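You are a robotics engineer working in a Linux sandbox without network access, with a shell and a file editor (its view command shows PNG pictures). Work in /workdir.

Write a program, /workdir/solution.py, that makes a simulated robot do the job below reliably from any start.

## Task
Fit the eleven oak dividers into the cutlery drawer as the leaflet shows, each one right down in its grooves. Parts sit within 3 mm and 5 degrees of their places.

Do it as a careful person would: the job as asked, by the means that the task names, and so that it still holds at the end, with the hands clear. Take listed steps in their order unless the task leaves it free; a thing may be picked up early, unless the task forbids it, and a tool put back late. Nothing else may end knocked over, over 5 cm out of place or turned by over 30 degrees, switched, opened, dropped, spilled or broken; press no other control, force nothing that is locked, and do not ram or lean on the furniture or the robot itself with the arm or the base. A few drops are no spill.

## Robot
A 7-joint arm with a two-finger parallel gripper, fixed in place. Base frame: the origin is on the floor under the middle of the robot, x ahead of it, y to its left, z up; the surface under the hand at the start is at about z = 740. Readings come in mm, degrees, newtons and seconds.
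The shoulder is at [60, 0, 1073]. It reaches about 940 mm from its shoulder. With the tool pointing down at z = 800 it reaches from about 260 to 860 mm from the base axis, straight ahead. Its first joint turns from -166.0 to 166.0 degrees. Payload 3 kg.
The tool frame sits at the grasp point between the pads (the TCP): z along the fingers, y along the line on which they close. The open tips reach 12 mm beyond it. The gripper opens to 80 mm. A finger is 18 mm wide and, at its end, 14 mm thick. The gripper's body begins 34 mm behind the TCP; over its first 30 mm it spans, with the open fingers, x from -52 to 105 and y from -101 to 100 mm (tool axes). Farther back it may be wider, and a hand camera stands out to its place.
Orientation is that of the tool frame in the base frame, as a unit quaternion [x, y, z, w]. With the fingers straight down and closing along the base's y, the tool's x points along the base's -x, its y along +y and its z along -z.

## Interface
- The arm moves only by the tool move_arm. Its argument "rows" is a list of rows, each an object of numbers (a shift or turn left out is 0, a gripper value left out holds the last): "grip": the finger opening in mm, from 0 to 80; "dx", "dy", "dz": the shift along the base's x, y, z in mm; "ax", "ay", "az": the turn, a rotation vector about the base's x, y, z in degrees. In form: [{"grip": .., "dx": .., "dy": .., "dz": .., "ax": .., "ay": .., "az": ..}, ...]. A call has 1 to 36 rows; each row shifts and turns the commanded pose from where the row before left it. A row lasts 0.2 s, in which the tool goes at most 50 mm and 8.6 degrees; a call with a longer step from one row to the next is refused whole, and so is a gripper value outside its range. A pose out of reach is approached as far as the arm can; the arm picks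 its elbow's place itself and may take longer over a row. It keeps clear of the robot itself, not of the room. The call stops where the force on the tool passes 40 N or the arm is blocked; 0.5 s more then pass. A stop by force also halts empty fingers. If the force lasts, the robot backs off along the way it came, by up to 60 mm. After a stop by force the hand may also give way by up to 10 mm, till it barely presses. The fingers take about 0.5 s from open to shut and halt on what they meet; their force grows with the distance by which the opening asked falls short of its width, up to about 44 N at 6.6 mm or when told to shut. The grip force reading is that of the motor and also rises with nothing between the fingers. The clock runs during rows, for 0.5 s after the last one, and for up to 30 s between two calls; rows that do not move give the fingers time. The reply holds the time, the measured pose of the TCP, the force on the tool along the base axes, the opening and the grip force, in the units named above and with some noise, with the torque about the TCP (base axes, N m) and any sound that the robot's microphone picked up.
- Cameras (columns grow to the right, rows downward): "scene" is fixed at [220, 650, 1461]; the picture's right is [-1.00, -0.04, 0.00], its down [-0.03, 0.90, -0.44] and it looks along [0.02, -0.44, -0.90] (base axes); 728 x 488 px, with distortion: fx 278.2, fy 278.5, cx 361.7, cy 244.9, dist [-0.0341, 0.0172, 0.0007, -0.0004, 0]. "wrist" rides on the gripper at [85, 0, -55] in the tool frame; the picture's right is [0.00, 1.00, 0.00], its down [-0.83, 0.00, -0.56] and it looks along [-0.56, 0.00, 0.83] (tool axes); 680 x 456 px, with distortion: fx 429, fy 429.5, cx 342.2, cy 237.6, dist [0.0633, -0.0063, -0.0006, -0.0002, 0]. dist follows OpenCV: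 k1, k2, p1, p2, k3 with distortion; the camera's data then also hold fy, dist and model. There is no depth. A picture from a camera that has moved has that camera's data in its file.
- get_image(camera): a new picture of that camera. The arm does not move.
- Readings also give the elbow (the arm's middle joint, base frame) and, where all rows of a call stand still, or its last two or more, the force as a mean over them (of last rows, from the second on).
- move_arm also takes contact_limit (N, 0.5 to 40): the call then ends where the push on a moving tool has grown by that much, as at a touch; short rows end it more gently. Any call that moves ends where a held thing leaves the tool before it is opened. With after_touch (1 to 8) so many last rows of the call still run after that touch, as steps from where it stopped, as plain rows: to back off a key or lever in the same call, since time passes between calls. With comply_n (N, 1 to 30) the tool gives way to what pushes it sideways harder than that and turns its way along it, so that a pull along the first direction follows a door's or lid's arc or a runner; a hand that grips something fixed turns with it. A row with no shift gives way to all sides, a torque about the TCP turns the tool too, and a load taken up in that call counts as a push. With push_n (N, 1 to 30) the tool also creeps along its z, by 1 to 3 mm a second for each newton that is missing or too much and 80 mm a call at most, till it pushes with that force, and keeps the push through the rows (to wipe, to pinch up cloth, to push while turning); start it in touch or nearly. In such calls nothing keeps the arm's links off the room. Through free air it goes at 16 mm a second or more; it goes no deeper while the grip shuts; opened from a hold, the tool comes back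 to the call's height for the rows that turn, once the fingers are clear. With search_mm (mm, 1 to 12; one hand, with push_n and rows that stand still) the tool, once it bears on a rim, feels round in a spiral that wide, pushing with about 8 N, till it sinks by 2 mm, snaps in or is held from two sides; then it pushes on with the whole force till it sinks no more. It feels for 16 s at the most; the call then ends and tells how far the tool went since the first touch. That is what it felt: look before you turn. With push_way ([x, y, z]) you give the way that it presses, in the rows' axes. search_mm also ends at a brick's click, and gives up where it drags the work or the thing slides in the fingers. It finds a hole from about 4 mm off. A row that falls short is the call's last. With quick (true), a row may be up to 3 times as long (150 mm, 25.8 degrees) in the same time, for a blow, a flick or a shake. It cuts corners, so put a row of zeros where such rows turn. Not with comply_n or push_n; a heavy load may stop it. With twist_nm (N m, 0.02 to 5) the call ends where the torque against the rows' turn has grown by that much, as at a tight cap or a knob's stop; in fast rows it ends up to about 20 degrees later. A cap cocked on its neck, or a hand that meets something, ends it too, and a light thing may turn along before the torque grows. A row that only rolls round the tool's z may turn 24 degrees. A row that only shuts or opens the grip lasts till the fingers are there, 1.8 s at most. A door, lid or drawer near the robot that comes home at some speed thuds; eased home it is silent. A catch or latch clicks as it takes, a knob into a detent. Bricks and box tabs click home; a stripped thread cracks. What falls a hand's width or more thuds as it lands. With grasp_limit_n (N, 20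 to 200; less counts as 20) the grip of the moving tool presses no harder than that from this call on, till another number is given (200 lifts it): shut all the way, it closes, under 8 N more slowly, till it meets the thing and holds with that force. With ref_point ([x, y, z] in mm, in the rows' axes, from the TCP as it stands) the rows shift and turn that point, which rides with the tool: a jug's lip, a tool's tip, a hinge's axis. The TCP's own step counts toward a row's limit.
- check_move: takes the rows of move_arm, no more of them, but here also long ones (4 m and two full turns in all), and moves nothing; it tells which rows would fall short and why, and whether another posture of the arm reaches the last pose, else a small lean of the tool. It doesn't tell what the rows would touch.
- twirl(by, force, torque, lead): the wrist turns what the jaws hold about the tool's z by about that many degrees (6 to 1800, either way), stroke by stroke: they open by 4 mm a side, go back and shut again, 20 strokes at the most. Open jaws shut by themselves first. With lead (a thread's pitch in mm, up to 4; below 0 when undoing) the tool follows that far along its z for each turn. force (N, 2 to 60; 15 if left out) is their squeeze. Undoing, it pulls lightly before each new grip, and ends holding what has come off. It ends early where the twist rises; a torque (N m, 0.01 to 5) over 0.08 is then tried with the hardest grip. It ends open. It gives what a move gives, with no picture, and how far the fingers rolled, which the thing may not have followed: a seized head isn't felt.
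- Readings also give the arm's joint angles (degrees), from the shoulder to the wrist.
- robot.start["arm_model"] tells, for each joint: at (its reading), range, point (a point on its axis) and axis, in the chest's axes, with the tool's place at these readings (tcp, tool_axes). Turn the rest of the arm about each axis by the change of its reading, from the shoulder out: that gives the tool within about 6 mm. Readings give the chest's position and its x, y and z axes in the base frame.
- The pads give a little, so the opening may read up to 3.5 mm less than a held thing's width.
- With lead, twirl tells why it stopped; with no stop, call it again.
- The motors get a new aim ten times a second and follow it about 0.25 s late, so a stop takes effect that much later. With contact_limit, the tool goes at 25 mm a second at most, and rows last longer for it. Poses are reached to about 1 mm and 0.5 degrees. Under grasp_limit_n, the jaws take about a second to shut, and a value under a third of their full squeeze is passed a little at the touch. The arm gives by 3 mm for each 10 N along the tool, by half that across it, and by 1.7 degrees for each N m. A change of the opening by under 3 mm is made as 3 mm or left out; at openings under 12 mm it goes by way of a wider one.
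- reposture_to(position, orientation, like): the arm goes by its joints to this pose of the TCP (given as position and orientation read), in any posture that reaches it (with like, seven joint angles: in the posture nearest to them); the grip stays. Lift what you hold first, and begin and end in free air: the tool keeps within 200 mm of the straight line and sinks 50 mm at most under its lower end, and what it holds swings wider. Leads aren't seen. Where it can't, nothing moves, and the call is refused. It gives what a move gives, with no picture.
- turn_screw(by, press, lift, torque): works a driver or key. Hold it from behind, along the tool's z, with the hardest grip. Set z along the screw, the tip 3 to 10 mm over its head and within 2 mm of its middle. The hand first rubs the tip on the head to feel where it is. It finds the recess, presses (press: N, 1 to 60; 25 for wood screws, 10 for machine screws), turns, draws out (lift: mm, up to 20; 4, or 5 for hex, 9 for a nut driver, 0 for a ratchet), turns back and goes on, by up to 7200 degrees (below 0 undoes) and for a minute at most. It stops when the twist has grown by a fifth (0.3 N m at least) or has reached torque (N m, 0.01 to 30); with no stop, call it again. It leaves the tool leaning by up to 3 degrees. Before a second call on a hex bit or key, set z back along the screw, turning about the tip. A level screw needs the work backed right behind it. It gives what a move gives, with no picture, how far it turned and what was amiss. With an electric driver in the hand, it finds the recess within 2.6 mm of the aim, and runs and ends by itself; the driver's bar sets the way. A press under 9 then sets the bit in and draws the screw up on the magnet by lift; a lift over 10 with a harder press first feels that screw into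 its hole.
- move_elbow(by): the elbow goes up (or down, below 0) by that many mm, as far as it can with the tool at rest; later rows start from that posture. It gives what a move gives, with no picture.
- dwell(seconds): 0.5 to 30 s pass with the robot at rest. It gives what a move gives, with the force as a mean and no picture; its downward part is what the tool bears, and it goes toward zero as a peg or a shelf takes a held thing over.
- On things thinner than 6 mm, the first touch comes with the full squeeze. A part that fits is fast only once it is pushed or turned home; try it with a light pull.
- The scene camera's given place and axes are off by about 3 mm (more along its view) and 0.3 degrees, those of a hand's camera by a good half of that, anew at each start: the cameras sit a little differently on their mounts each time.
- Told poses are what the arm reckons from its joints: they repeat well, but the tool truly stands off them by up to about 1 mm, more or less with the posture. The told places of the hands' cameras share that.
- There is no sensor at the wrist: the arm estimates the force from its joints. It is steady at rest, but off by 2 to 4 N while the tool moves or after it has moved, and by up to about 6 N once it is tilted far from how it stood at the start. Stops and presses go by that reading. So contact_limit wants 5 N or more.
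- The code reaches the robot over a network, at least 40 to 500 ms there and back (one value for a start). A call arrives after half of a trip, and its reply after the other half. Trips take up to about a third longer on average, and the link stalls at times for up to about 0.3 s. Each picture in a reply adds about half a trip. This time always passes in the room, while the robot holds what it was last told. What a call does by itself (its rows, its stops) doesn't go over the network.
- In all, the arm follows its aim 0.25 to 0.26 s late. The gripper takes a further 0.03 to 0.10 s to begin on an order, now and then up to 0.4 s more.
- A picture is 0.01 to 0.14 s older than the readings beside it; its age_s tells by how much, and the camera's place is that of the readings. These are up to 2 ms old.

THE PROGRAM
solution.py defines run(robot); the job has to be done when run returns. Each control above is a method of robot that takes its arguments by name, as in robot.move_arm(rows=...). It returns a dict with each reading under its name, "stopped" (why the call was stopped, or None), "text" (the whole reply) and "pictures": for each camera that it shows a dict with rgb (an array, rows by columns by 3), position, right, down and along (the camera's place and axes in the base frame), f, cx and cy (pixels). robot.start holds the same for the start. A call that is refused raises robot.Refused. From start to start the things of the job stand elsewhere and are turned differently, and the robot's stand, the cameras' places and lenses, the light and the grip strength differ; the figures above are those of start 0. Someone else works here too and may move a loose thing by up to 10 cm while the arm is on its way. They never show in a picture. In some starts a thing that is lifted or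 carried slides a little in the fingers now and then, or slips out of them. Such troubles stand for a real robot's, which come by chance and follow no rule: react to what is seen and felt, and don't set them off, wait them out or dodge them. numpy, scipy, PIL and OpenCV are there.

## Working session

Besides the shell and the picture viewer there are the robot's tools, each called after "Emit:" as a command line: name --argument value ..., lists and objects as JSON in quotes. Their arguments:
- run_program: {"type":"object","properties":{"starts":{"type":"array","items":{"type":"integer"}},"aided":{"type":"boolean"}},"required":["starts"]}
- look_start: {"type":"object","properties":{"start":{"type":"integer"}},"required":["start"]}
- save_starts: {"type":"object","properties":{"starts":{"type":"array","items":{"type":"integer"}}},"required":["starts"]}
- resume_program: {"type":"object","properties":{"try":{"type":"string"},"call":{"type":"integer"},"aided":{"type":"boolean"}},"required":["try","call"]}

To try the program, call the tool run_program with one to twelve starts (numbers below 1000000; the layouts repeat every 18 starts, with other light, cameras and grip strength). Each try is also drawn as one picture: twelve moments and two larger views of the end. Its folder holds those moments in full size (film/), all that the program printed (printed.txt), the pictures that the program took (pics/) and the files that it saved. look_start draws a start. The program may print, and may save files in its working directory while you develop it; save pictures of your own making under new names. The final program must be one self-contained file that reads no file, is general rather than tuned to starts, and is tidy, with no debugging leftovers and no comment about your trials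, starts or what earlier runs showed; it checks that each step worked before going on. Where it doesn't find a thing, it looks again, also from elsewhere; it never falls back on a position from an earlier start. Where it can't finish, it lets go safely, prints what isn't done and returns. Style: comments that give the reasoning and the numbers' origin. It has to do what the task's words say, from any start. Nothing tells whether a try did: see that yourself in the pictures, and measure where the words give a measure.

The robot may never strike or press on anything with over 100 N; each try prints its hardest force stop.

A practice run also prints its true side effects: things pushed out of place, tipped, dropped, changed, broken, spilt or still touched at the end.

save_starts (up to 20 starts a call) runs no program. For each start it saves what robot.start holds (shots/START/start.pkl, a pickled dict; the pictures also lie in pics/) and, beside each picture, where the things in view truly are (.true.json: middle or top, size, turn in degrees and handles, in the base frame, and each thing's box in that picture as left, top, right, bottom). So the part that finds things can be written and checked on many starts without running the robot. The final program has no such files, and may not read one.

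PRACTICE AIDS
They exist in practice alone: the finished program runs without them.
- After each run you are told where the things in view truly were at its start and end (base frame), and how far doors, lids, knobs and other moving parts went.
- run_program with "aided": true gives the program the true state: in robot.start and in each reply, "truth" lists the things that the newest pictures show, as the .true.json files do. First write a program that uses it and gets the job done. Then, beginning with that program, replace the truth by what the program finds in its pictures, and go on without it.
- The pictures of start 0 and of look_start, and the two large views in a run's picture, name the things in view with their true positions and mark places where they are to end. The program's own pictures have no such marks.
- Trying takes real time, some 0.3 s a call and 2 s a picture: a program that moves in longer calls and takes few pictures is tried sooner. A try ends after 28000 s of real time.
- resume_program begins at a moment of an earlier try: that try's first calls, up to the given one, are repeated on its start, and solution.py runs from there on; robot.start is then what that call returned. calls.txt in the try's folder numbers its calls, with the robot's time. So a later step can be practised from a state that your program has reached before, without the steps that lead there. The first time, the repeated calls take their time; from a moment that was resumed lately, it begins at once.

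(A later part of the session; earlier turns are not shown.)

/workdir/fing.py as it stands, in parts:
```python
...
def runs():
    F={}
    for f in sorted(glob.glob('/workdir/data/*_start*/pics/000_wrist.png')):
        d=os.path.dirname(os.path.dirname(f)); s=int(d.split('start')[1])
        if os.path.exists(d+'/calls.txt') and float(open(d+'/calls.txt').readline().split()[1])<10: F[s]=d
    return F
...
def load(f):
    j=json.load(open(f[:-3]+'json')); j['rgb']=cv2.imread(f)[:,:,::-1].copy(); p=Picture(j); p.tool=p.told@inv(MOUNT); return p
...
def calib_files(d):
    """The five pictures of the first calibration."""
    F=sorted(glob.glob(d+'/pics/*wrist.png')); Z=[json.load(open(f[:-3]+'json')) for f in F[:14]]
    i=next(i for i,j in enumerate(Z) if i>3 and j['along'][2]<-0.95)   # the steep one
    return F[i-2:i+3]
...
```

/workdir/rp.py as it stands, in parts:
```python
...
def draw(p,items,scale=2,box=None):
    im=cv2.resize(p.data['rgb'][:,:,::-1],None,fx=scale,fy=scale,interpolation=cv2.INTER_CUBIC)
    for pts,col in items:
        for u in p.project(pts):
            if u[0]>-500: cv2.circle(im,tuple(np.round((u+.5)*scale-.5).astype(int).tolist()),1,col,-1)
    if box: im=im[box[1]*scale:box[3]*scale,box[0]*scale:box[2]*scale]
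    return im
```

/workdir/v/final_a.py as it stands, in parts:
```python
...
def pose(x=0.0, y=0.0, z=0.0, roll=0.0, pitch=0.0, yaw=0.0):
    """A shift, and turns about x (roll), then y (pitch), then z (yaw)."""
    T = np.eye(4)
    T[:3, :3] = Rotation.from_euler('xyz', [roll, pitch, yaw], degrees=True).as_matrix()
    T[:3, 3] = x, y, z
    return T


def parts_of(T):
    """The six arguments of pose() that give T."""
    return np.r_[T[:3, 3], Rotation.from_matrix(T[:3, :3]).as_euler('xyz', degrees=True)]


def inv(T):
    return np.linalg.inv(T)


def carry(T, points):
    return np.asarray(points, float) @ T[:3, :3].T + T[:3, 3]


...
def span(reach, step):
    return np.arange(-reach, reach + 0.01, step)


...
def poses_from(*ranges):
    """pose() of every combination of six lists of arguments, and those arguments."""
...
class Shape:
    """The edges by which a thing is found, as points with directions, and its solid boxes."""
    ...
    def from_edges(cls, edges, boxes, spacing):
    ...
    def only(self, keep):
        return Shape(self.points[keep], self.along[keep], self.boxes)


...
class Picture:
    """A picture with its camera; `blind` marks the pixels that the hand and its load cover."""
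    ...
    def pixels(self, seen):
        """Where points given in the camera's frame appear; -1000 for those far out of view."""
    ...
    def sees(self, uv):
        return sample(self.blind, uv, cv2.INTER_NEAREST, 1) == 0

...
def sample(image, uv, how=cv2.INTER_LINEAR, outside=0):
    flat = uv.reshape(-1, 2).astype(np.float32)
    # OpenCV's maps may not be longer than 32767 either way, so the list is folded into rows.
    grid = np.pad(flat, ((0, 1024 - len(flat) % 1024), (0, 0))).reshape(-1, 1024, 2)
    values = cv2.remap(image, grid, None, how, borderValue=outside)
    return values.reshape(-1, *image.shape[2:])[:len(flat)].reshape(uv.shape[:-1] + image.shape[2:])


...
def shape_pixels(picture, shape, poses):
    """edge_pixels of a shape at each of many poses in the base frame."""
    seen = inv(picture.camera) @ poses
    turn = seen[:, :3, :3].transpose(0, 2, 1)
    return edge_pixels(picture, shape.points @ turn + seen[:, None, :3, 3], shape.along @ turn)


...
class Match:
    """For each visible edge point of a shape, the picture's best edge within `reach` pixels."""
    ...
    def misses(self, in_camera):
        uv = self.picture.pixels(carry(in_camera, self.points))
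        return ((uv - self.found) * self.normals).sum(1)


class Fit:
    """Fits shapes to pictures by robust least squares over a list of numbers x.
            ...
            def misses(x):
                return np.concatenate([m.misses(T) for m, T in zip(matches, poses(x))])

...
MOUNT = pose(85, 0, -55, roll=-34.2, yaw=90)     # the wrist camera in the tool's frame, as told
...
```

View /workdir/v/p.jpg

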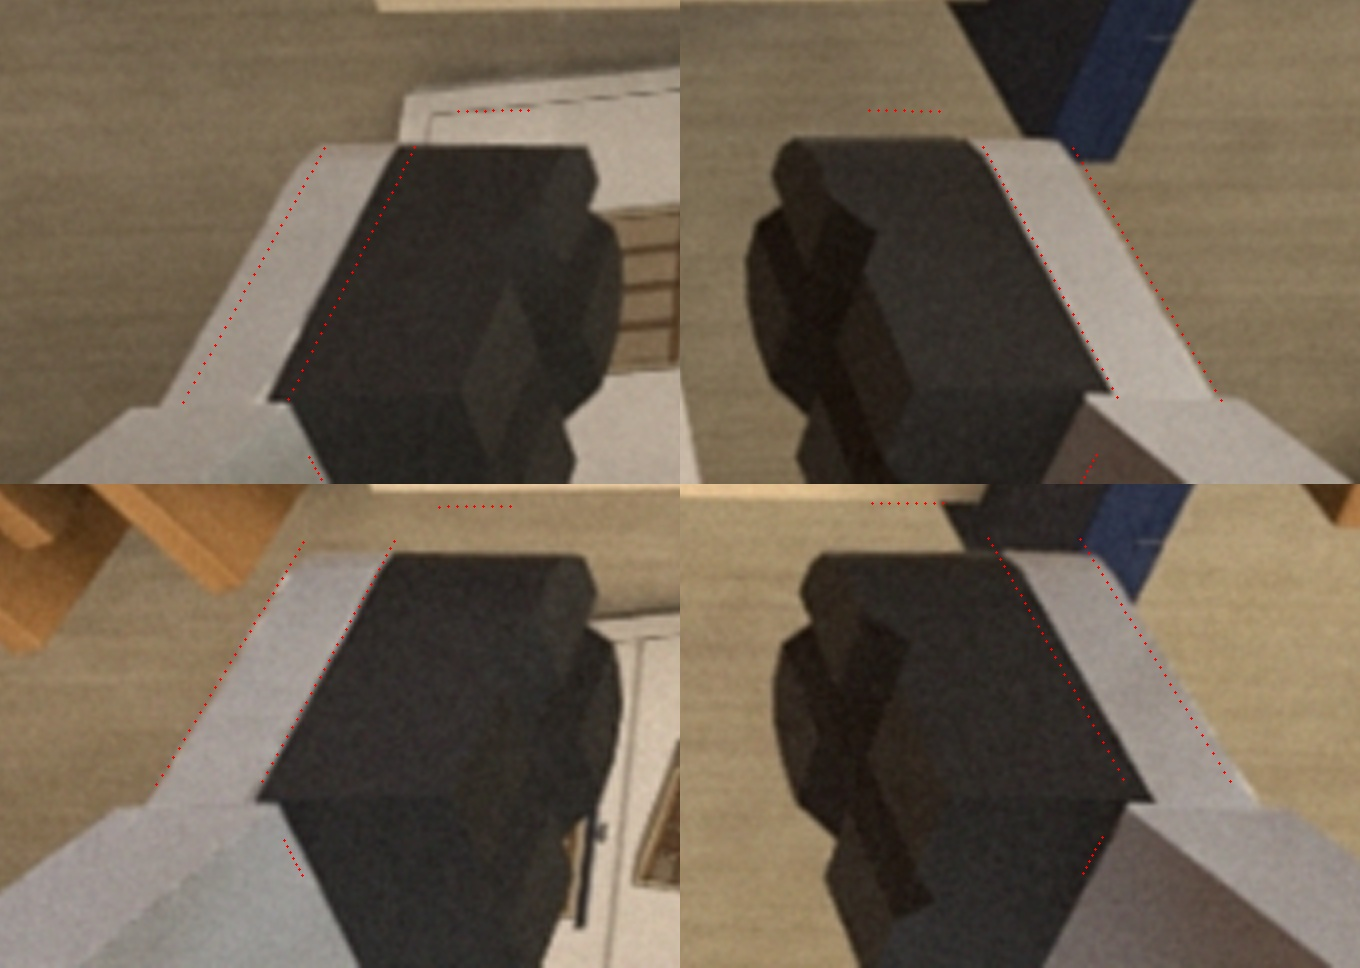

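```bash
cd /workdir && cat > fit_fing.py <<'E'
from fing import *
import pickle
F=runs()
def pad(q,w=80):
    ya,zt,zs,yd,xf=q; E=[]
    for s in (1,-1):
        a,d=s*(w/2+ya),s*(w/2+yd)
        e=[((xf,s*(w/2+1),zt),(xf,a,zt)),((xf,a,zt),(xf,a,zs)),((xf,d,zs),(xf-10,d,zs))]
        E+=e if s>0 else [(b,a_) for a_,b in e]
    return Shape.from_edges(E,np.zeros((0,2,3)),0.5)
q=np.array([9.3,9.3,-7.5,8,9.]); P={}; C={}
moves,rows=poses_from(span(7,.5),span(7,.5),span(9,1),[0],[0],[0])
for s,d in F.items():
    ps=[load(f) for f in calib_files(d)]
    p=Picture(dict(ps[0].data,rgb=np.mean([x.data['rgb'] for x in ps],0))); p.tool=ps[0].tool; P[s]=p
    uv,n,_=shape_pixels(p,pad(q).only(slice(0,None,3)),p.told@inv(moves)@inv(MOUNT))
    g=cv2.GaussianBlur(np.log(p.rgb.mean(2)+4),(0,0),1.5)
    sc=((sample(g,uv+2*n)-sample(g,uv-2*n))*p.sees(uv)).sum(1)
    k=np.abs(sc).argmax(); C[s]=moves[k]; print(s,rows[k][:3],round(float(sc[k]),1),round(float(sc.min()),1),round(float(sc.max()),1),end=' | ')
print()
for it in range(4):
    X=[]
    for s,p in P.items():
        f=Fit([(p,pad(q))],lambda x:[inv(MOUNT@C[s]@pose(*x))],(3,3,3,.01,.01,.3),(4,3,2,2)); C[s]=C[s]@pose(*f.x); X.append(np.r_[parts_of(C[s]),f.support])
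    X=np.array(X); print('mean',X.mean(0),'sd',X.std(0))
    # residual of each edge
    R=[]
    for s,p in P.items():
        T=inv(MOUNT@C[s]); m=Match(p,pad(q),T,3); r=m.misses(T)
        R.append([np.median(r[k]) if (k:=(np.abs(m.along[:,a])>.9)&(m.points[:,1]*sd>0)).any() else np.nan for sd in (1,-1) for a in (1,2,0)])
    print(q,'res',np.nanmean(R,0),np.nanstd(R,0))
    from scipy.optimize import least_squares
    Ms=[(s,Match(P[s],pad(q),inv(MOUNT@C[s]),3)) for s in P]
    def res(v):
        out=[]
        for i,(s,m) in enumerate(Ms):
            pts=m.points.copy(); a=np.abs(m.along).argmax(1); sg=np.sign(pts[:,1]); dq=v[:4]
            pts[a==1,2]+=dq[1]; pts[a==2,1]+=sg[a==2]*dq[0]; pts[a==0,1]+=sg[a==0]*dq[3]
            c=C[s]@pose(*v[4+4*i:7+4*i],yaw=v[7+4*i])
            out.append(((m.picture.pixels(carry(inv(MOUNT@c),pts))-m.found)*m.normals).sum(1)*m.weights); out.append(parts_of(c)[:3]/(2,2,3)*.5)
        return np.concatenate(out+[v[:4]*.01])
    r=least_squares(res,np.zeros(4+4*len(Ms)),loss='soft_l1',max_nfev=8); q[:4]+=r.x[:4]
    for i,(s,m) in enumerate(Ms): C[s]=C[s]@pose(*r.x[4+4*i:7+4*i],yaw=r.x[7+4*i])
print(q); pickle.dump((q,C),open('v/fing.pkl','wb'))
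for s in C: print(s,parts_of(C[s])[[0,1,2,5]],end=' | ')
ims=[]
for s in (120,114):
    p=P[s]; p.camera=p.told@C[s]; p.data['rgb']=p.data['rgb'].astype(np.uint8)
    im=draw(p,[(carry(p.tool,pad(q).points),(0,0,255))],scale=3)
    ims.append(np.hstack([im[1000:,a*3:a*3+510] for a in (30,485)]))
cv2.imwrite('v/p.jpg',np.vstack(ims))
E
time python fit_fing.py
```

```text
15 [ 0.5  1.  -4. ] 21.9 -4.4 21.9 | 3 [ 0.5  2.  -1. ] 22.3 -3.1 22.3 | 7 [ 0.5  1.  -1. ] 21.2 -4.6 21.2 | 9 [-0.5 -0.5  4. ] 17.5 -4.2 17.5 | 0 [-0.5  0.5 -2. ] 22.3 -4.3 22.3 | 10 [ 0.   2.5 -4. ] 21.3 -4.8 21.3 | 12 [ 2.   1.5 -3. ] 21.7 -4.4 21.7 | 5 [-1.5  1.  -1. ] 23.7 -4.1 23.7 | 108 [0.5 0.  2. ] 19.8 -3.4 19.8 | 109 [-0.5 -1.5  2. ] 19.0 -5.4 19.0 | 110 [-1.  1. -3.] 22.4 -3.2 22.4 | 111 [-0.5  0.  -3. ] 21.5 -4.4 21.5 | 112 [-0.5  1.5  0. ] 23.0 -3.5 23.0 | 113 [ 1.  -0.5 -4. ] 22.2 -4.4 22.2 | 114 [-1.   1.5 -3. ] 22.1 -4.5 22.1 | 115 [0.5 0.5 1. ] 21.4 -3.0 21.4 | 116 [ 2.  2. -2.] 23.0 -5.4 23.0 | 117 [-2.  2. -2.] 21.0 -6.1 21.0 | 118 [ 0.   1.5 -3. ] 23.8 -5.8 23.8 | 119 [-2.  1. -7.] 22.9 -5.5 22.9 | 120 [-0.5 -3.5 -5. ] 21.1 -5.3 21.1 | 121 [-1.5  1.  -2. ] 23.3 -5.0 23.3 | 122 [ 0.5  0.5 -3. ] 19.6 -3.6 19.6 | 123 [-1.5 -0.5  1. ] 19.4 -3.6 19.4 | 124 [-1.5  1.  -4. ] 22.8 -3.8 22.8 | 125 [ 0.5  1.  -4. ] 21.7 -5.0 21.7 | 126 [ 0.5 -1.   0. ] 21.0 -4.6 21.0 | 127 [-1.5  1.5 -3. ] 22.4 -4.7 22.4 | 128 [0.5 1.5 0. ] 20.3 -4.7 20.3 | 
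mean [-0.2   0.96 -1.79  0.    0.   -0.02  0.83] sd [1.1  1.36 2.43 0.   0.   0.18 0.06]
[ 9.3  9.3 -7.5  8.   9. ] res [-0.02  0.   -0.05  0.25 -0.    0.2 ] [0.93 0.02 0.46 1.05 0.02 0.52]
mean [-0.19  0.82 -0.41  0.    0.   -0.02  0.84] sd [1.09 1.36 2.42 0.   0.   0.21 0.05]
[ 8.88 10.04 -7.5   6.85  9.  ] res [0.14 0.   0.   0.3  0.   0.07] [0.64 0.02 0.6  1.   0.02 0.52]
mean [-0.2   0.79 -0.48  0.    0.   -0.02  0.84] sd [1.09 1.36 2.42 0.   0.   0.21 0.05]
[ 8.92 10.06 -7.5   6.9   9.  ] res [ 0.23  0.   -0.03  0.35  0.    0.08] [0.67 0.02 0.63 0.95 0.02 0.45]
mean [-0.2   0.72 -0.4   0.    0.   -0.02  0.84] sd [1.09 1.36 2.43 0.   0.   0.21 0.06]
[ 8.93 10.18 -7.5   6.81  9.  ] res [0.32 0.01 0.03 0.42 0.01 0.22] [0.76 0.02 0.53 1.   0.02 0.61]
[ 8.92 10.12 -7.5   6.84  9.  ]
15 [ 0.31  1.29 -2.64 -0.12] | 3 [0.57 1.76 1.16 0.  ] | 7 [0.77 1.24 0.04 0.09] | 9 [-0.12 -0.78  5.77  0.16] | 0 [-0.48  0.3  -0.67 -0.17] | 10 [ 0.47  2.82 -2.83  0.36] | 12 [ 1.85  1.71 -2.04 -0.03] | 5 [-1.57  1.    0.58 -0.05] | 108 [ 0.52 -0.09  3.94 -0.05] | 109 [-0.33 -1.63  3.07  0.12] | 110 [-0.83  0.98 -1.29 -0.01] | 111 [-0.75  0.24 -1.55 -0.08] | 112 [-0.33  1.18  1.28  0.1 ] | 113 [ 1.11 -0.37 -2.35 -0.03] | 114 [-1.    1.75 -1.78  0.12] | 115 [ 0.31  0.43  2.26 -0.01] | 116 [ 1.99  2.2  -0.89  0.15] | 117 [-2.42  2.2  -0.78 -0.65] | 118 [-0.05  1.76 -1.59 -0.05] | 119 [-1.91  1.37 -5.9   0.06] | 120 [-0.24 -3.87 -2.98  0.2 ] | 121 [-1.47  1.15 -0.67 -0.02] | 122 [ 0.53  0.76 -1.14 -0.19] | 123 [-1.17 -0.64  2.6   0.18] | 124 [-1.36  1.15 -2.33  0.01] | 125 [ 0.6   1.51 -3.14 -0.04] | 126 [ 0.43 -1.15  1.25 -0.03] | 127 [-1.92  1.7  -1.4  -0.73] | 128 [0.77 1.79 1.54 0.08] | 
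real	0m16.862s
user	0m18.554s
sys	0m0.611s
```

View /workdir/v/p.jpg

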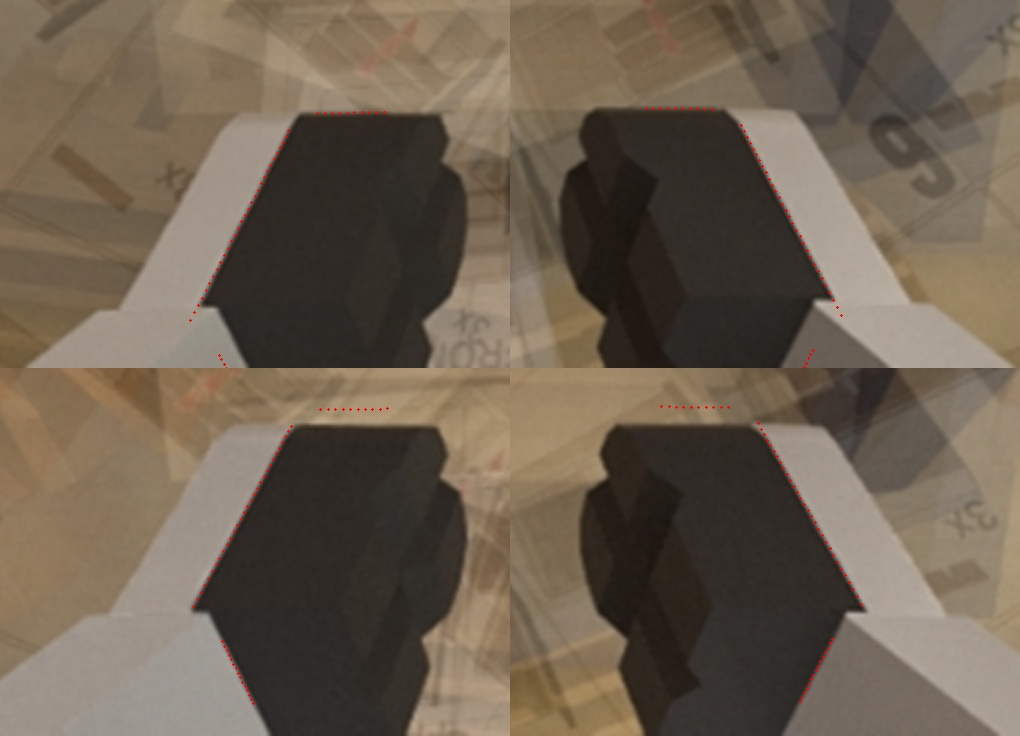

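```bash
cd /workdir && ls && wc -l src/*.py && cat src/a_vision.py
```

```text
ba.py
brief.sh
build.py
cov.py
cov2.py
data
dropper.py
dv.py
e1.py
e2.py
e3.py
e4.py
e5.py
e6.py
e7.py
e8.py
ed.py
ev.sh
explore_head.py
fing.py
fit_fing.py
lay.py
lg.sh
mkresume.py
mock.py
old
pics
pics.py
probe.py
rp.py
runs
sheet.py
shots
solution.py
src
st.py
start0
t.py
t10.py
t2.py
t3.py
t4.py
t5.py
t6.py
t7.py
t8.py
t9.py
th.py
tr.py
tt.py
tt2.py
tv.py
v
wall.py
  678 src/a_vision.py
  202 src/b_arm.py
  894 src/c_job.py
   24 src/z_dev.py
 1798 total
"""Fit the eleven oak dividers into the cutlery drawer, in the leaflet's order.

The drawer, the two stands and the board in the fingers are located by fitting their edges to
pictures of the wrist camera. The grooves leave 0.4 mm to each side and the arm only reaches its
aim to about 1 mm, so each board is leant, felt into its grooves and then stood up and lowered.

Units are mm, degrees and N. A pose is a 4 x 4 matrix.
"""
import collections
import contextlib
import copy
import functools
import itertools

import cv2
import numpy as np
from scipy import fft, ndimage
from scipy.spatial.transform import Rotation

# ---------------------------------------------------------------- poses


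def pose(x=0.0, y=0.0, z=0.0, roll=0.0, pitch=0.0, yaw=0.0):
    """A shift, and turns about x (roll), then y (pitch), then z (yaw)."""
    T = np.eye(4)
    T[:3, :3] = Rotation.from_euler('xyz', [roll, pitch, yaw], degrees=True).as_matrix()
    T[:3, 3] = x, y, z
    return T


def parts_of(T):
    """The six arguments of pose() that give T."""
    return np.r_[T[:3, 3], Rotation.from_matrix(T[:3, :3]).as_euler('xyz', degrees=True)]


def inv(T):
    return np.linalg.inv(T)


def carry(T, points):
    return np.asarray(points, float) @ T[:3, :3].T + T[:3, 3]


def yaw_of(T):
    return np.degrees(np.arctan2(T[1, 0], T[0, 0]))


def wrap(angle):
    return (angle + 180) % 360 - 180


def corners(low, high):
    return np.array(list(itertools.product(*zip(low, high))), float)


def span(reach, step):
    return np.arange(-reach, reach + 0.01, step)


def unit(vectors):
    return vectors / (np.linalg.norm(vectors, axis=-1, keepdims=True) + 1e-12)


def poses_from(*ranges):
    """pose() of every combination of six lists of arguments, and those arguments."""
    rows = np.array(list(itertools.product(*ranges)), float)
    poses = np.tile(np.eye(4), (len(rows), 1, 1))
    poses[:, :3, 3] = rows[:, :3]
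    poses[:, :3, :3] = Rotation.from_euler('xyz', rows[:, 3:], degrees=True).as_matrix()
    return poses, rows


def distances(points, boxes):
    """From each point to the nearest of the boxes; below 0 inside one."""
    beyond = np.maximum(boxes[:, 0] - points[:, None], points[:, None] - boxes[:, 1])
    return (np.linalg.norm(np.maximum(beyond, 0), axis=2) + np.minimum(beyond.max(2), 0)).min(1)


# ---------------------------------------------------------------- the things
# All sizes were measured by fitting these models to close pictures from many sides.

TABLE_Z = 740.0
HEIGHT = 50.0            # of every board
PLAY = 0.4               # between a board and each side, or the bottom, of its groove
LANES = (-56.0, 0.0, 56.0)     # where the lengthwise boards cross the crosswise ones
NOTCH = 10.8             # width of the boards' own grooves and slots
NOTCH_DEPTH = 3.0
EASED = 1.1              # radius of the boards' edges
BEVEL = 0.15             # from further off, they make a top face look this much smaller all round

# The drawer's frame: origin in the middle of the box at the height of its rim, x toward its back.
RIM = 68.0               # above the table
FLOOR = 12.0 - RIM
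SEATED = FLOOR + HEIGHT  # top of a board that is right down
INNER_X, INNER_Y, WALL, GROOVE_DEPTH = 210.0, 107.0, 14.0, 4.0
FRONT = ((-242.0, -138.0, -RIM), (-224.0, 138.0, 105.0 - RIM))      # the tall front panel
KNOB = ((-261.0, -13.0, -28.5), (-242.0, 13.0, -2.5))
LINER_X, GROOVED_X, SLOTTED_X = 203.6, 33.4, (90.4, 146.4)

# A stand's frame: origin in the middle of the boards' tops, x along the boards.
STAND_TOP = 56.0         # above the table
STAND_PITCH = 33.0
COMB_X, COMB_TOP, PLATE_TOP = (47.0, 65.0), 18.0 - STAND_TOP, 6.0 - STAND_TOP

# Length and thickness. A board's frame: origin in the middle of its top, x along it. A liner has
# its grooves on its +y face, the grooved divider on both.
SIZES = {'end liner': (221.2, 12.0), 'grooved divider': (221.2, 12.0),
         'three-slot divider': (221.2, 10.0), 'two-slot divider': (163.2, 10.0),
         'plain divider': (230.0, 10.0)}
CROSSWISE = ('end liner', 'grooved divider', 'three-slot divider')
SLOTTED = ('three-slot divider', 'two-slot divider')
STANDS = {'stand of crosswise boards': ('end liner', 'three-slot divider', 'grooved divider',
                                        'end liner', 'three-slot divider'),
          'stand of lengthwise boards': ('plain divider', 'two-slot divider') * 3}


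class Shape:
    """The edges by which a thing is found, as points with directions, and its solid boxes."""

    def __init__(self, points, along, boxes):
        self.points, self.along, self.boxes = points, along, np.array(boxes, float)

    @classmethod
    def from_edges(cls, edges, boxes, spacing):
        points, along = [], []
        for a, b in np.array(edges, float):
            length = np.linalg.norm(b - a)
            # Corners are blurred, so the points keep a little way from them.
            count = int((length - 3) / spacing) + 1
            steps = np.linspace(1.5, length - 1.5, count) if count > 1 else [length / 2]
            points += [a + (b - a) * s / length for s in steps]
            along += [(b - a) / length] * len(steps)
        return cls(np.array(points), np.array(along), boxes)

    @classmethod
    def joined(cls, members):
        """One shape from (shape, pose) pairs whose poses turn by quarter turns at most."""
        boxes = np.concatenate([carry(T, s.boxes) for s, T in members])
        return cls(np.concatenate([carry(T, s.points) for s, T in members]),
                   np.concatenate([s.along @ T[:3, :3].T for s, T in members]), np.sort(boxes, 1))

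    def only(self, keep):
        return Shape(self.points[keep], self.along[keep], self.boxes)


def outline(points, z=0.0):
    return [((*a, z), (*b, z)) for a, b in zip(points, points[1:] + points[:1])]


def rectangle(x0, y0, x1, y1, z=0.0):
    return outline([(x0, y0), (x1, y0), (x1, y1), (x0, y1)], z)


def prism(faces):
    """The edges of two outlines and those that join them."""
    return [edge for face in faces for edge in zip(face, face[1:] + face[:1])] + list(zip(*faces))


def board_shape(kind):
    """All edges of a board: its outline with the grooves or slots, drawn out to a prism."""
    x, y = (size / 2 - BEVEL for size in SIZES[kind])
    middles = {'two-slot divider': (-28.0, 28.0), 'plain divider': ()}.get(kind, LANES)
    notches = [(middle - NOTCH / 2 - BEVEL, middle + NOTCH / 2 + BEVEL) for middle in middles]
    cuts = [-x, *itertools.chain(*notches), x]

    def side(face, bottom):
        """One long side of the outline, notched from `face` to `bottom` if those differ."""
        steps = [p for a, b in notches for p in ((a, face), (a, bottom), (b, bottom), (b, face))]
        return [(-x, face), *steps * int(face != bottom), (x, face)]

    if kind in SLOTTED:
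        top, low = (-HEIGHT / 2, -HEIGHT) if kind == 'three-slot divider' else (0, -HEIGHT / 2)
        points = side(0, top) + side(-HEIGHT, low)[::-1]
        faces = [[(a, face, c) for a, c in points] for face in (-y, y)]
        core = ((-x, -y, low), (x, y, top))
    else:
        grooved = {'end liner': (1, 0), 'grooved divider': (1, 1)}.get(kind, (0, 0))
        left, right = y - NOTCH_DEPTH * np.array(grooved)
        points = side(y, left) + side(-y, -right)[::-1]
        faces = [[(a, b, face) for a, b in points] for face in (0, -HEIGHT)]
        core = ((-x, -right, -HEIGHT), (x, left, 0))
    boxes = [((a, -y, -HEIGHT), (b, y, 0)) for a, b in zip(cuts[::2], cuts[1::2])]
    return Shape.from_edges(prism(faces), boxes + [core], 3.0)


def stand_shape(slots):
    """A plate with two combs; `slots` lists the middles and thicknesses of the boards."""
    x, y = COMB_X[1], slots[-1][0] + 14
    cuts = [-y, *(middle + side * (thickness / 2 + 1) for middle, thickness in slots for side in (-1, 1)), y]
    teeth = [(a, c, b, d) for a, b in (COMB_X, (-x, -COMB_X[0])) for c, d in zip(cuts[::2], cuts[1::2])]
    solids = [(tooth, PLATE_TOP, COMB_TOP) for tooth in teeth] + [((-x, -y, x, y), -STAND_TOP, PLATE_TOP)]
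    edges = [prism([[(*p, z) for p in ((a, c), (b, c), (b, d), (a, d))] for z in heights])
             for (a, c, b, d), *heights in solids]
    boxes = [((a, c, low), (b, d, high)) for (a, c, b, d), low, high in solids]
    return Shape.from_edges(sum(edges, []), boxes, 3.0)


def drawer_shape():
    """The rim with its five pairs of grooves, and the top of the front panel."""
    grooves = [(x - t / 2 - PLAY, x + t / 2 + PLAY) for x, t in (
        (-LINER_X, 12), (GROOVED_X, 12), (SLOTTED_X[0], 10), (SLOTTED_X[1], 10), (LINER_X, 12))]
    x, y, deep = INNER_X + WALL, INNER_Y + WALL, INNER_Y + GROOVE_DEPTH
    side = [p for a, b in grooves for p in ((a, INNER_Y), (a, deep), (b, deep), (b, INNER_Y))][1:-1]
    edges = outline(side + [(a, -b) for a, b in side[::-1]]) + rectangle(-x, -y, x, y)
    edges += rectangle(*FRONT[0][:2], *FRONT[1][:2], FRONT[1][2])
    boxes = [FRONT, KNOB, ((-x, -y, -RIM), (-INNER_X, y, 0)), ((INNER_X, -y, -RIM), (x, y, 0)),
             ((-x, deep, -RIM), (x, y, 0)), ((-x, -y, -RIM), (x, -deep, 0)), ((-x, -y, -RIM), (x, y, FLOOR))]
    for (_, a), (b, _) in zip(grooves, grooves[1:]):
        boxes += [((a, INNER_Y, -RIM), (b, deep, 0)), ((a, -deep, -RIM), (b, -INNER_Y, 0))]
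    return Shape.from_edges(edges, boxes, 3.0)


DRAWER = drawer_shape()
BOARDS = {kind: board_shape(kind) for kind in SIZES}
TOPS = {kind: shape.only(shape.points[:, 2] > -0.1) for kind, shape in BOARDS.items()}

# ---------------------------------------------------------------- pictures


class Picture:
    """A picture with its camera; `blind` marks the pixels that the hand and its load cover."""

    def __init__(self, data):
        self.data = data
        axes = np.array([data['right'], data['down'], data['along']], float).T
        self.told = np.eye(4)
        self.told[:3, :3] = Rotation.from_matrix(axes).as_matrix()
        self.told[:3, 3] = data['position']
        self.camera = self.told
        # Scaled to one brightness, so that the thresholds hold under any light.
        rgb = data['rgb'].astype(np.float32)
        self.rgb = cv2.GaussianBlur(rgb * np.float32(110 / max(rgb.mean(), 1)), (0, 0), 0.8)
        self.slopes = [cv2.Sobel(self.rgb, cv2.CV_32F, *way) / 8 for way in ((1, 0), (0, 1))]
        self.blind = np.ones(rgb.shape[:2], np.uint8)
        self.blind[6:-4, 4:-4] = 0

    def pixels(self, seen):
        """Where points given in the camera's frame appear; -1000 for those far out of view."""
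        d = self.data
        k1, k2, p1, p2, k3 = d['dist']
        depth = np.maximum(seen[..., 2], 1.0)
        x, y = seen[..., 0] / depth, seen[..., 1] / depth
        r = x * x + y * y
        radial = 1 + r * (k1 + r * (k2 + r * k3))
        uv = np.stack([d['f'] * (x * radial + 2 * p1 * x * y + p2 * (r + 2 * x * x)) + d['cx'],
                       d['fy'] * (y * radial + p1 * (r + 2 * y * y) + 2 * p2 * x * y) + d['cy']], -1)
        return np.where(((r < 4) & (seen[..., 2] > 1))[..., None], uv, -1000.0)

    def project(self, points):
        return self.pixels(carry(inv(self.camera), points))

    def rays(self, uv):
        """The lines of sight of pixels, as unit vectors in the base frame."""
        d = self.data
        lens = np.array([[d['f'], 0, d['cx']], [0, d['fy'], d['cy']], [0, 0, 1]], float)
        flat = cv2.undistortPoints(uv.reshape(-1, 1, 2), lens, np.array(d['dist'], float))[:, 0]
        return unit(np.c_[flat, np.ones(len(flat))] @ self.camera[:3, :3].T).reshape(*uv.shape[:-1], 3)

    def cover(self, points, margin):
        """Marks the hull of these points (base frame) as blind, with a margin in pixels."""
        uv = self.project(points)
        uv = uv[uv[:, 0] > -1000]
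        if len(uv) > 2:
            hull = cv2.convexHull(np.round(uv).astype(np.int32))
            cv2.fillConvexPoly(self.blind, hull, 1)
            cv2.polylines(self.blind, [hull], True, 1, 2 * margin)

    def sees(self, uv):
        return sample(self.blind, uv, cv2.INTER_NEAREST, 1) == 0

    def strength(self, uv, normals):
        """How fast the colour changes along the normals, in grey levels a pixel."""
        slope = sum(sample(s, uv) * normals[..., i, None] for i, s in enumerate(self.slopes))
        return np.linalg.norm(slope, axis=-1)


def sample(image, uv, how=cv2.INTER_LINEAR, outside=0):
    flat = uv.reshape(-1, 2).astype(np.float32)
    # OpenCV's maps may not be longer than 32767 either way, so the list is folded into rows.
    grid = np.pad(flat, ((0, 1024 - len(flat) % 1024), (0, 0))).reshape(-1, 1024, 2)
    values = cv2.remap(image, grid, None, how, borderValue=outside)
    return values.reshape(-1, *image.shape[2:])[:len(flat)].reshape(uv.shape[:-1] + image.shape[2:])


def hidden(eye, points, boxes):
    """Which points have one of the boxes between them and the eye."""
    rays = (eye - points + 1e-9)[:, None]
    near, far = ((boxes[:, i] + inset - points[:, None]) / rays for i, inset in ((0, .3), (1, -.3)))
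    enter, leave = np.minimum(near, far).max(2), np.maximum(near, far).min(2)
    return ((enter < leave) & (leave > 0) & (enter < 1)).any(1)


def edge_pixels(picture, seen, along):
    """Pixels, unit normals and pixels per mm of edge points given in the camera's frame."""
    uv = picture.pixels(seen)
    tangent = 10 * (picture.pixels(seen + 0.1 * along) - uv) + 1e-9
    scale = np.linalg.norm(tangent, axis=-1)
    return uv, tangent[..., ::-1] * [1, -1] / scale[..., None], scale


def shape_pixels(picture, shape, poses):
    """edge_pixels of a shape at each of many poses in the base frame."""
    seen = inv(picture.camera) @ poses
    turn = seen[:, :3, :3].transpose(0, 2, 1)
    return edge_pixels(picture, shape.points @ turn + seen[:, None, :3, 3], shape.along @ turn)


# A real edge changes by 3 grey levels a pixel or more; grain and wood figure stay under that.
FAINTEST = 3.0


class Match:
    """For each visible edge point of a shape, the picture's best edge within `reach` pixels."""

    def __init__(self, picture, shape, in_camera, reach):
        uv, normals, _ = edge_pixels(picture, carry(in_camera, shape.points),
                                     shape.along @ in_camera[:3, :3].T)
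        keep = picture.sees(uv)
        keep[keep] = ~hidden(inv(in_camera)[:3, 3], shape.points[keep], shape.boxes)
        self.picture, self.points, self.along = picture, shape.points[keep], shape.along[keep]
        uv, self.normals = uv[keep], normals[keep]
        steps = np.arange(-reach - 0.5, reach + 0.6, 0.5)
< truncated lines 383-469 >
... * radius, 480)))
    step = 2 * radius / size
    axis = (np.arange(size) - size // 2) * step
    grid = np.stack([*np.meshgrid(axis, axis), np.zeros((size, size))], -1) + centre
    uv = picture.project(grid)
    plan = cv2.GaussianBlur(sample(picture.rgb, uv), (0, 0), 0.8)
    slope = cv2.Sobel(plan, cv2.CV_32F, 1, 0) + 1j * cv2.Sobel(plan, cv2.CV_32F, 0, 1)
    doubled = (slope ** 2).sum(2) / 64
    field = doubled / (np.abs(doubled) + 16)
    usable = cv2.erode(picture.sees(uv).astype(np.uint8), np.ones((5, 5)))
    if oak is not None:
        usable &= cv2.dilate((oakness(plan) > oak).astype(np.uint8), np.ones((3, 3)))
    spectrum = fft.fft2((field * usable).astype(np.complex64))
    inside = np.abs(axis) <= half
    found = []
    for yaw in yaws:
        turn = pose(yaw=yaw)
        cells = np.round(carry(turn, top.points)[:, :2] / step).astype(int) % size
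        along = carry(turn, top.along)
        template = np.zeros((size, size), np.complex64)
        np.add.at(template, (cells[:, 1], cells[:, 0]), -(along[:, 0] + 1j * along[:, 1]) ** 2)
        score = fft.ifft2(spectrum * fft.fft2(template).conj()).real * inside * inside[:, None]
        for _ in range(count):
            row, column = np.unravel_index(score.argmax(), score.shape)
            found.append((score[row, column] / len(cells), pose(*grid[row, column], yaw=yaw)))
            score[np.ix_(np.abs(axis - axis[row]) < 20, np.abs(axis - axis[column]) < 20)] = 0
    best = []
    for score, T in sorted(found, key=lambda item: -item[0]):
        if all(np.linalg.norm(T[:3, 3] - other[:3, 3]) > 20 for _, other in best):
            best.append((score, T))
            if len(best) == count:
                break
    return best


# ---------------------------------------------------------------- the board in the fingers
# The flat of the pads fixes it sideways, but it can slide and pivot between them. The camera
# looks down on its near end from 5 cm, and along its top to the fingers.


def grip_on(held):
    """The middle of the pads' hold, about which a board pivots, in the board's frame."""
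    return pose(*inv(held)[:3, 3] * [1, 0, 1] - [0, 0, 5])


def crease_pixel(picture, kind, held):
    """Where the middle of the near end's upper edge appears, for one pose or many."""
    x = (SIZES[kind][0] / 2 - 0.5) * np.sign(held[..., 0, 0].mean())
    return picture.project((picture.tool @ held @ (x, 0, -0.1, 1))[..., :3])


def crease_row(picture, kind, held):
    """The row in which the picture shows that edge.

    The edge is eased and shows as a band of some 9 rows. It needs no particular ground behind
    it: going up the picture along the smooth top, it is the first sharp change of colour. The
    edge of a shadow is spread over 20 rows or more and is filtered out.
    """
    column = np.clip(crease_pixel(picture, kind, held)[0], 100, 580)
    strip = picture.data['rgb'][:, int(column) - 12:int(column) + 13].mean(1)
    slope = ndimage.gaussian_filter1d(np.log(strip + 4), 1, axis=0, order=1)
    change = np.linalg.norm(slope - ndimage.median_filter(slope, (21, 1)), axis=1)
    rows = np.arange(len(change))
    # The window stops 30 mm short of the fingers, and so of the first slot.
    stop = carry(picture.tool @ held, (inv(held)[0, 3] + 30 * np.sign(held[0, 0]), 0, 0))
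    window = (rows > 8) & (rows < np.clip(picture.project(stop)[1], 50, 440))
    band = np.maximum(change - 2 * np.percentile(change[window], 30), 0) * window
    smooth = ndimage.gaussian_filter1d(band, 3)
    last = rows[smooth >= min(0.5 * smooth.max(), 0.015)].max()
    band = band * (rows > last - 15) * (rows <= last)
    return band @ rows / max(band.sum(), 1e-9)


def pivoted(picture, kind, held, rows):
    """`held`, pivoted about the grip so far that the crease appears so many rows lower."""
    grip = grip_on(held)
    poses = held @ grip @ poses_from([0], [0], [0], [0], span(20, 0.25), [0])[0] @ inv(grip)
    shifts = crease_pixel(picture, kind, poses)[:, 1] - crease_pixel(picture, kind, held)[1]
    return poses[np.abs(shifts - rows).argmin()]


def silhouette(kind, eye):
    """The outline of a held board's near end as seen from `eye`.

    The points lie where the lines of sight graze the eased edges.
    """
    x, y = np.array(SIZES[kind]) / 2 - EASED
    end = np.sign(eye[0])
    path = [(end * (x - 75), y, -EASED), (end * x, y, -EASED)]
    path += [(end * x, y, EASED - HEIGHT)] * int(abs(eye[0]) > x + EASED)
    path += [(a, -b, c) for a, b, c in path[::-1]]
    shape = Shape.from_edges(list(zip(path, path[1:])), np.zeros((0, 2, 3)), 1.0)
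    shape.points += EASED * end * unit(np.cross(eye - shape.points, shape.along))
    return shape.only((np.abs(shape.points[:, :1] - LANES).min(1) > NOTCH / 2 + 1.5) | (kind not in CROSSWISE))


def fit_held(picture, kind, guess):
    """The pose of the held board in the tool's frame, as `pose`, from a picture over pale ground.

    The top's width and taper give height and pitch, the end's edges the place along the board.
    """
    to_camera = inv(picture.camera) @ picture.tool
    grip, hue = grip_on(guess), oakness(picture.rgb)
    crease = crease_row(picture, kind, guess)

    def outline_at(T):
        return silhouette(kind, inv(to_camera @ T)[:3, 3])

    def best(T, width, *ranges):
        """Of T moved about the grip, the pose that has oak inside its outline and none outside."""
        moves, rows = poses_from(*ranges, [0])
        poses = T @ grip @ moves @ inv(grip)
        off = np.abs(crease_pixel(picture, kind, poses)[:, 1] - crease)
        poses, rows = (values[off < off.min() + 6] for values in (poses, rows))
        uv, normals, scale = shape_pixels(picture, outline_at(T).only(slice(0, None, 2)), picture.tool @ poses)
        outward = normals * width * np.sign(T[0, 0])
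        blurred = cv2.GaussianBlur(hue, (0, 0), width / 2)
        step = sample(blurred, uv - outward) - sample(blurred, uv + outward)
        # Capped, so that one glaring edge cannot outweigh the rest; nearer poses win a tie.
        score = (np.clip(step, -0.1, 0.4) * scale * picture.sees(uv)).sum(1)
        return poses[(score - 0.1 * np.linalg.norm(rows, axis=1)).argmax()]

    def refined(start, loose):
        def place(x):
            return start @ grip @ pose(*x) @ inv(grip)

        fit = Fit([(picture, outline_at(start))], lambda x: [to_camera @ place(x)],
                  (3, 1, loose, 1, loose, 0.5), (3, 3, 2, 2, 2))
        fit.pose, fit.crease = place(fit.x), crease
        return fit

    rough = best(guess, 3.5, span(14, 1), span(1.4, 0.7), span(9, 1.5), [0], span(18, 1.5))
    moved = refined(best(rough, 2, span(2, 0.5), span(0.4, 0.2), span(3, 1), [0], span(3, 0.5)), 3)
    # A sheen on the eased edges can feign a millimetre or two of height. So the board is taken
    # to have kept its height and pitch unless the picture clearly says otherwise.
    kept = refined(best(guess, 2, span(2, 0.25), span(1.6, 0.1), [0], span(1, 1), [0]), 0.01)
    LOG('   kept', kept.hits.sum(), kept.count, 'moved', moved.hits.sum(), moved.count, parts_of(inv(grip) @ inv(guess) @ moved.pose @ grip))  # DBG
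    return moved if moved.support > min(0.96, 1.18 * kept.support) else kept


# ---------------------------------------------------------------- a board that lies anyhow


def novel_edges(picture, known, oak):
    """Straight edges at oak that no known thing explains, and a blurred field of their directions.

    `known` lists (shape, pose) pairs. The edges come as pairs of rays to their ends. The field
    holds doubled angles, as in scan().
    """
    usable = 1 - picture.blind
    usable &= cv2.dilate((oakness(picture.rgb) > oak).astype(np.uint8), np.ones((7, 7)))
    explained = np.zeros(usable.shape + (2,), np.float32)
    for shape, T in known:
        shape = shape.only(~hidden(inv(inv(picture.camera) @ T)[:3, 3], shape.points, shape.boxes))
        uv, normals, _ = (values[0] for values in shape_pixels(picture, shape, T[None]))
        for point, (x, y) in zip(np.round(uv).astype(int).tolist(), normals):
            cv2.circle(explained, point, 3, (x * x - y * y, 2 * x * y), -1)
    # Logarithms make an edge in the shade count as much as one in the light.
    light = np.log(picture.rgb + 12) * 100
    slope = cv2.Sobel(light, cv2.CV_32F, 1, 0) + 1j * cv2.Sobel(light, cv2.CV_32F, 0, 1)
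    doubled = (slope ** 2).sum(2) / 64
    field = doubled / (np.abs(doubled) + 25)
    field = np.stack([field.real, field.imag], -1).astype(np.float32) * usable[..., None]
    field *= ((field * explained).sum(2) <= 0.9 * np.linalg.norm(field, axis=2))[..., None]
    grey = np.clip(light.mean(2) - 300, 0, 255).astype(np.uint8)
    ends = cv2.createLineSegmentDetector().detect(grey)[0].reshape(-1, 2, 2).astype(float)
    ends = ends[np.linalg.norm(ends[:, 1] - ends[:, 0], axis=1) > 25]
    uv = ends[:, :1] + (ends[:, 1:] - ends[:, :1]) * np.linspace(0, 1, 12)[:, None]
    normals = unit(ends[:, 1:] - ends[:, :1])[..., ::-1] * [1, -1]
    return picture.rays(ends)[agreement(field, uv, normals).mean(1) > 0.2], cv2.GaussianBlur(field, (0, 0), 1.5)


def agreement(field, uv, normals):
    """How clearly a field of doubled angles has edges with these normals at these pixels."""
    values, x, y = sample(field, uv), normals[..., 0], normals[..., 1]
    return values[..., 0] * (x * x - y * y) + values[..., 1] * 2 * x * y


def lines_in_space(pictures, edges):
    """Pairs of end points of the lines in which edges of two pictures can meet."""
    lines = [np.zeros((0, 2, 3))]
    for (a, rays), (b, others) in itertools.combinations(zip(pictures, edges), 2):
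        eye, other_eye = a.camera[:3, 3], b.camera[:3, 3]
        # Each edge spans a plane with its eye; the rays of the one picture meet the other's planes.
        planes, other_planes = (unit(np.cross(r[:, 0], r[:, 1])) for r in (rays, others))
        base = other_eye - eye
        here = (other_planes @ base)[:, None] / (np.einsum('iek,jk->ije', rays, other_planes) + 1e-9)
        there = (planes @ -base)[:, None, None] / (np.einsum('jek,ik->ije', others, planes) + 1e-9)
        ends = np.concatenate([eye + here[..., None] * rays[:, None], other_eye + there[..., None] * others], 2)
        along = unit(ends[:, :, 1] - ends[:, :, 0])
        steps = np.einsum('ijek,ijk->ije', ends - ends[:, :, :1], along)
        first, last = np.maximum(steps[..., 2:].min(2), 0), np.minimum(steps[..., 2:].max(2), steps[..., 1])
        keep = (last - first > 12) & (np.abs(planes @ other_planes.T) < np.cos(np.radians(10)))
        keep &= (np.ptp(steps, axis=2) < 240) & (np.abs(ends[..., 2] - TABLE_Z - 115) < 120).all(2)
        reach = np.stack([steps.min(2), steps.max(2)], 2)
        lines.append((ends[:, :, :1] + reach[..., None] * along[:, :, None])[keep])
    return np.concatenate(lines)


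def locate(pictures, kind, known, oak, guesses=()):
    """Fits of a loose board to pictures from several sides, the best first.

    Its straight edges are triangulated. The board is then rolled about each likely line and slid
    along it until its other edges show too. `depth` is how far it would reach into known things.
    """
    edges, fields = zip(*(novel_edges(picture, known, oak) for picture in pictures))
    half = np.array([*SIZES[kind], HEIGHT]) / 2
    box = corners(-half + 0.3, half - 0.3)
    frame = Shape.from_edges([(a, b) for a, b in itertools.combinations(box, 2)
                              if (a != b).sum() == 1 and a[1] == b[1]], np.zeros((0, 2, 3)), 12.0)
    sides = np.sign(frame.points) * (np.abs(frame.along) < 0.5)
    inside = poses_from(np.linspace(-half[0] + 4, half[0] - 4, 28), [0], span(20, 10), [0], [0], [0])[1][:, :3]

    def depth(points):
        free = [distances(carry(inv(T), points), shape.boxes) for shape, T in known]
        return -np.min(free + [points[:, 2] - TABLE_Z], axis=0)

    def evidence(poses, weights):
        """For the box at each pose, how well the pictures show those edges that face them."""
        total = 0
        for picture, field in zip(pictures, fields):
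            eyes = (inv(poses) @ picture.camera)[:, None, :3, 3]
            uv, normals, _ = shape_pixels(picture, frame, poses)
            total += (agreement(field, uv, normals) * (sides * eyes > half).any(2)) @ weights
        return total

    lines = lines_in_space(pictures, edges)
    points = lines[:, :1] + (lines[:, 1:] - lines[:, :1]) * np.linspace(0, 1, 10)[:, None]
    along, lengths = unit(lines[:, 1] - lines[:, 0]), np.linalg.norm(lines[:, 1] - lines[:, 0], axis=1)
    shown = [agreement(field, *edge_pixels(picture, carry(inv(picture.camera), points),
                                           along[:, None] @ picture.camera[:3, :3])[:2]).mean(1)
             for picture, field in zip(pictures, fields)]
    # Any two pictures agree on their own line, so it is the others that tell.
    order = np.argsort(-np.sort(shown, 0)[:-1].sum(0) * np.sqrt(lengths))[:300]
    rolls = poses_from([0], [0], [0], np.arange(0, 360, 4), [0], [0])[0]
    rolls = np.concatenate([rolls @ pose(0, half[1] - 0.3, side * (half[2] - 0.3)) for side in (1, -1)])
    slides = poses_from(span(half[0], 2), [0], [0], [0], [0], [0])[0]
    lengthwise = np.abs(frame.along[:, 0])
    found = []
    for i in [i for i in order if np.median(depth(points[i])) < -2][:40]:
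        across = unit(np.cross((0.01, 0, 1), along[i]))
        line = pose(*points[i].mean(0))
        line[:3, :3] = np.c_[along[i], across, np.cross(along[i], across)]
        for j in np.argsort(-evidence(line @ rolls, lengthwise))[:4]:
            poses = line @ slides @ rolls[j]
            scores = evidence(poses, 2 - lengthwise)
            if depth(carry(poses[scores.argmax()], inside)).max() < 4:
                found.append((scores.max(), poses[scores.argmax()]))
    starts = [T @ pose(z=-half[2]) for T in guesses]
    for _, T in sorted(found, key=lambda item: -item[0]):
        others = [carry(other, box) for other in starts]
        apart = [np.linalg.norm(carry(T, box)[:, None] - other, axis=2).min(1).max() for other in others]
        if len(starts) < 8 and min(apart, default=99) > 5:
            starts.append(T)

    def refined(middle):
        def place(x):
            return middle @ pose(*x) @ pose(z=half[2])

        fit = Fit([(picture, BOARDS[kind]) for picture in pictures],
                  lambda x: [inv(picture.camera) @ place(x) for picture in pictures],
                  (5, 5, 5, 8, 3, 3), (6, 4, 3, 2, 2))
        fit.pose = place(fit.x)
        fit.depth = depth(carry(fit.pose @ pose(z=-half[2]), inside)).max()
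        return fit

    # Turned over about its length, a board has its slots or grooves on the other side.
    fits = [refined(T @ pose(roll=roll)) for T in starts for roll in (0, 180)]
    # It neither reaches into other things nor floats: its middle plane is about 5 mm from its bed.
    return sorted((fit for fit in fits if -10 < fit.depth < 1), key=lambda fit: -fit.hits.sum() * fit.support)
```

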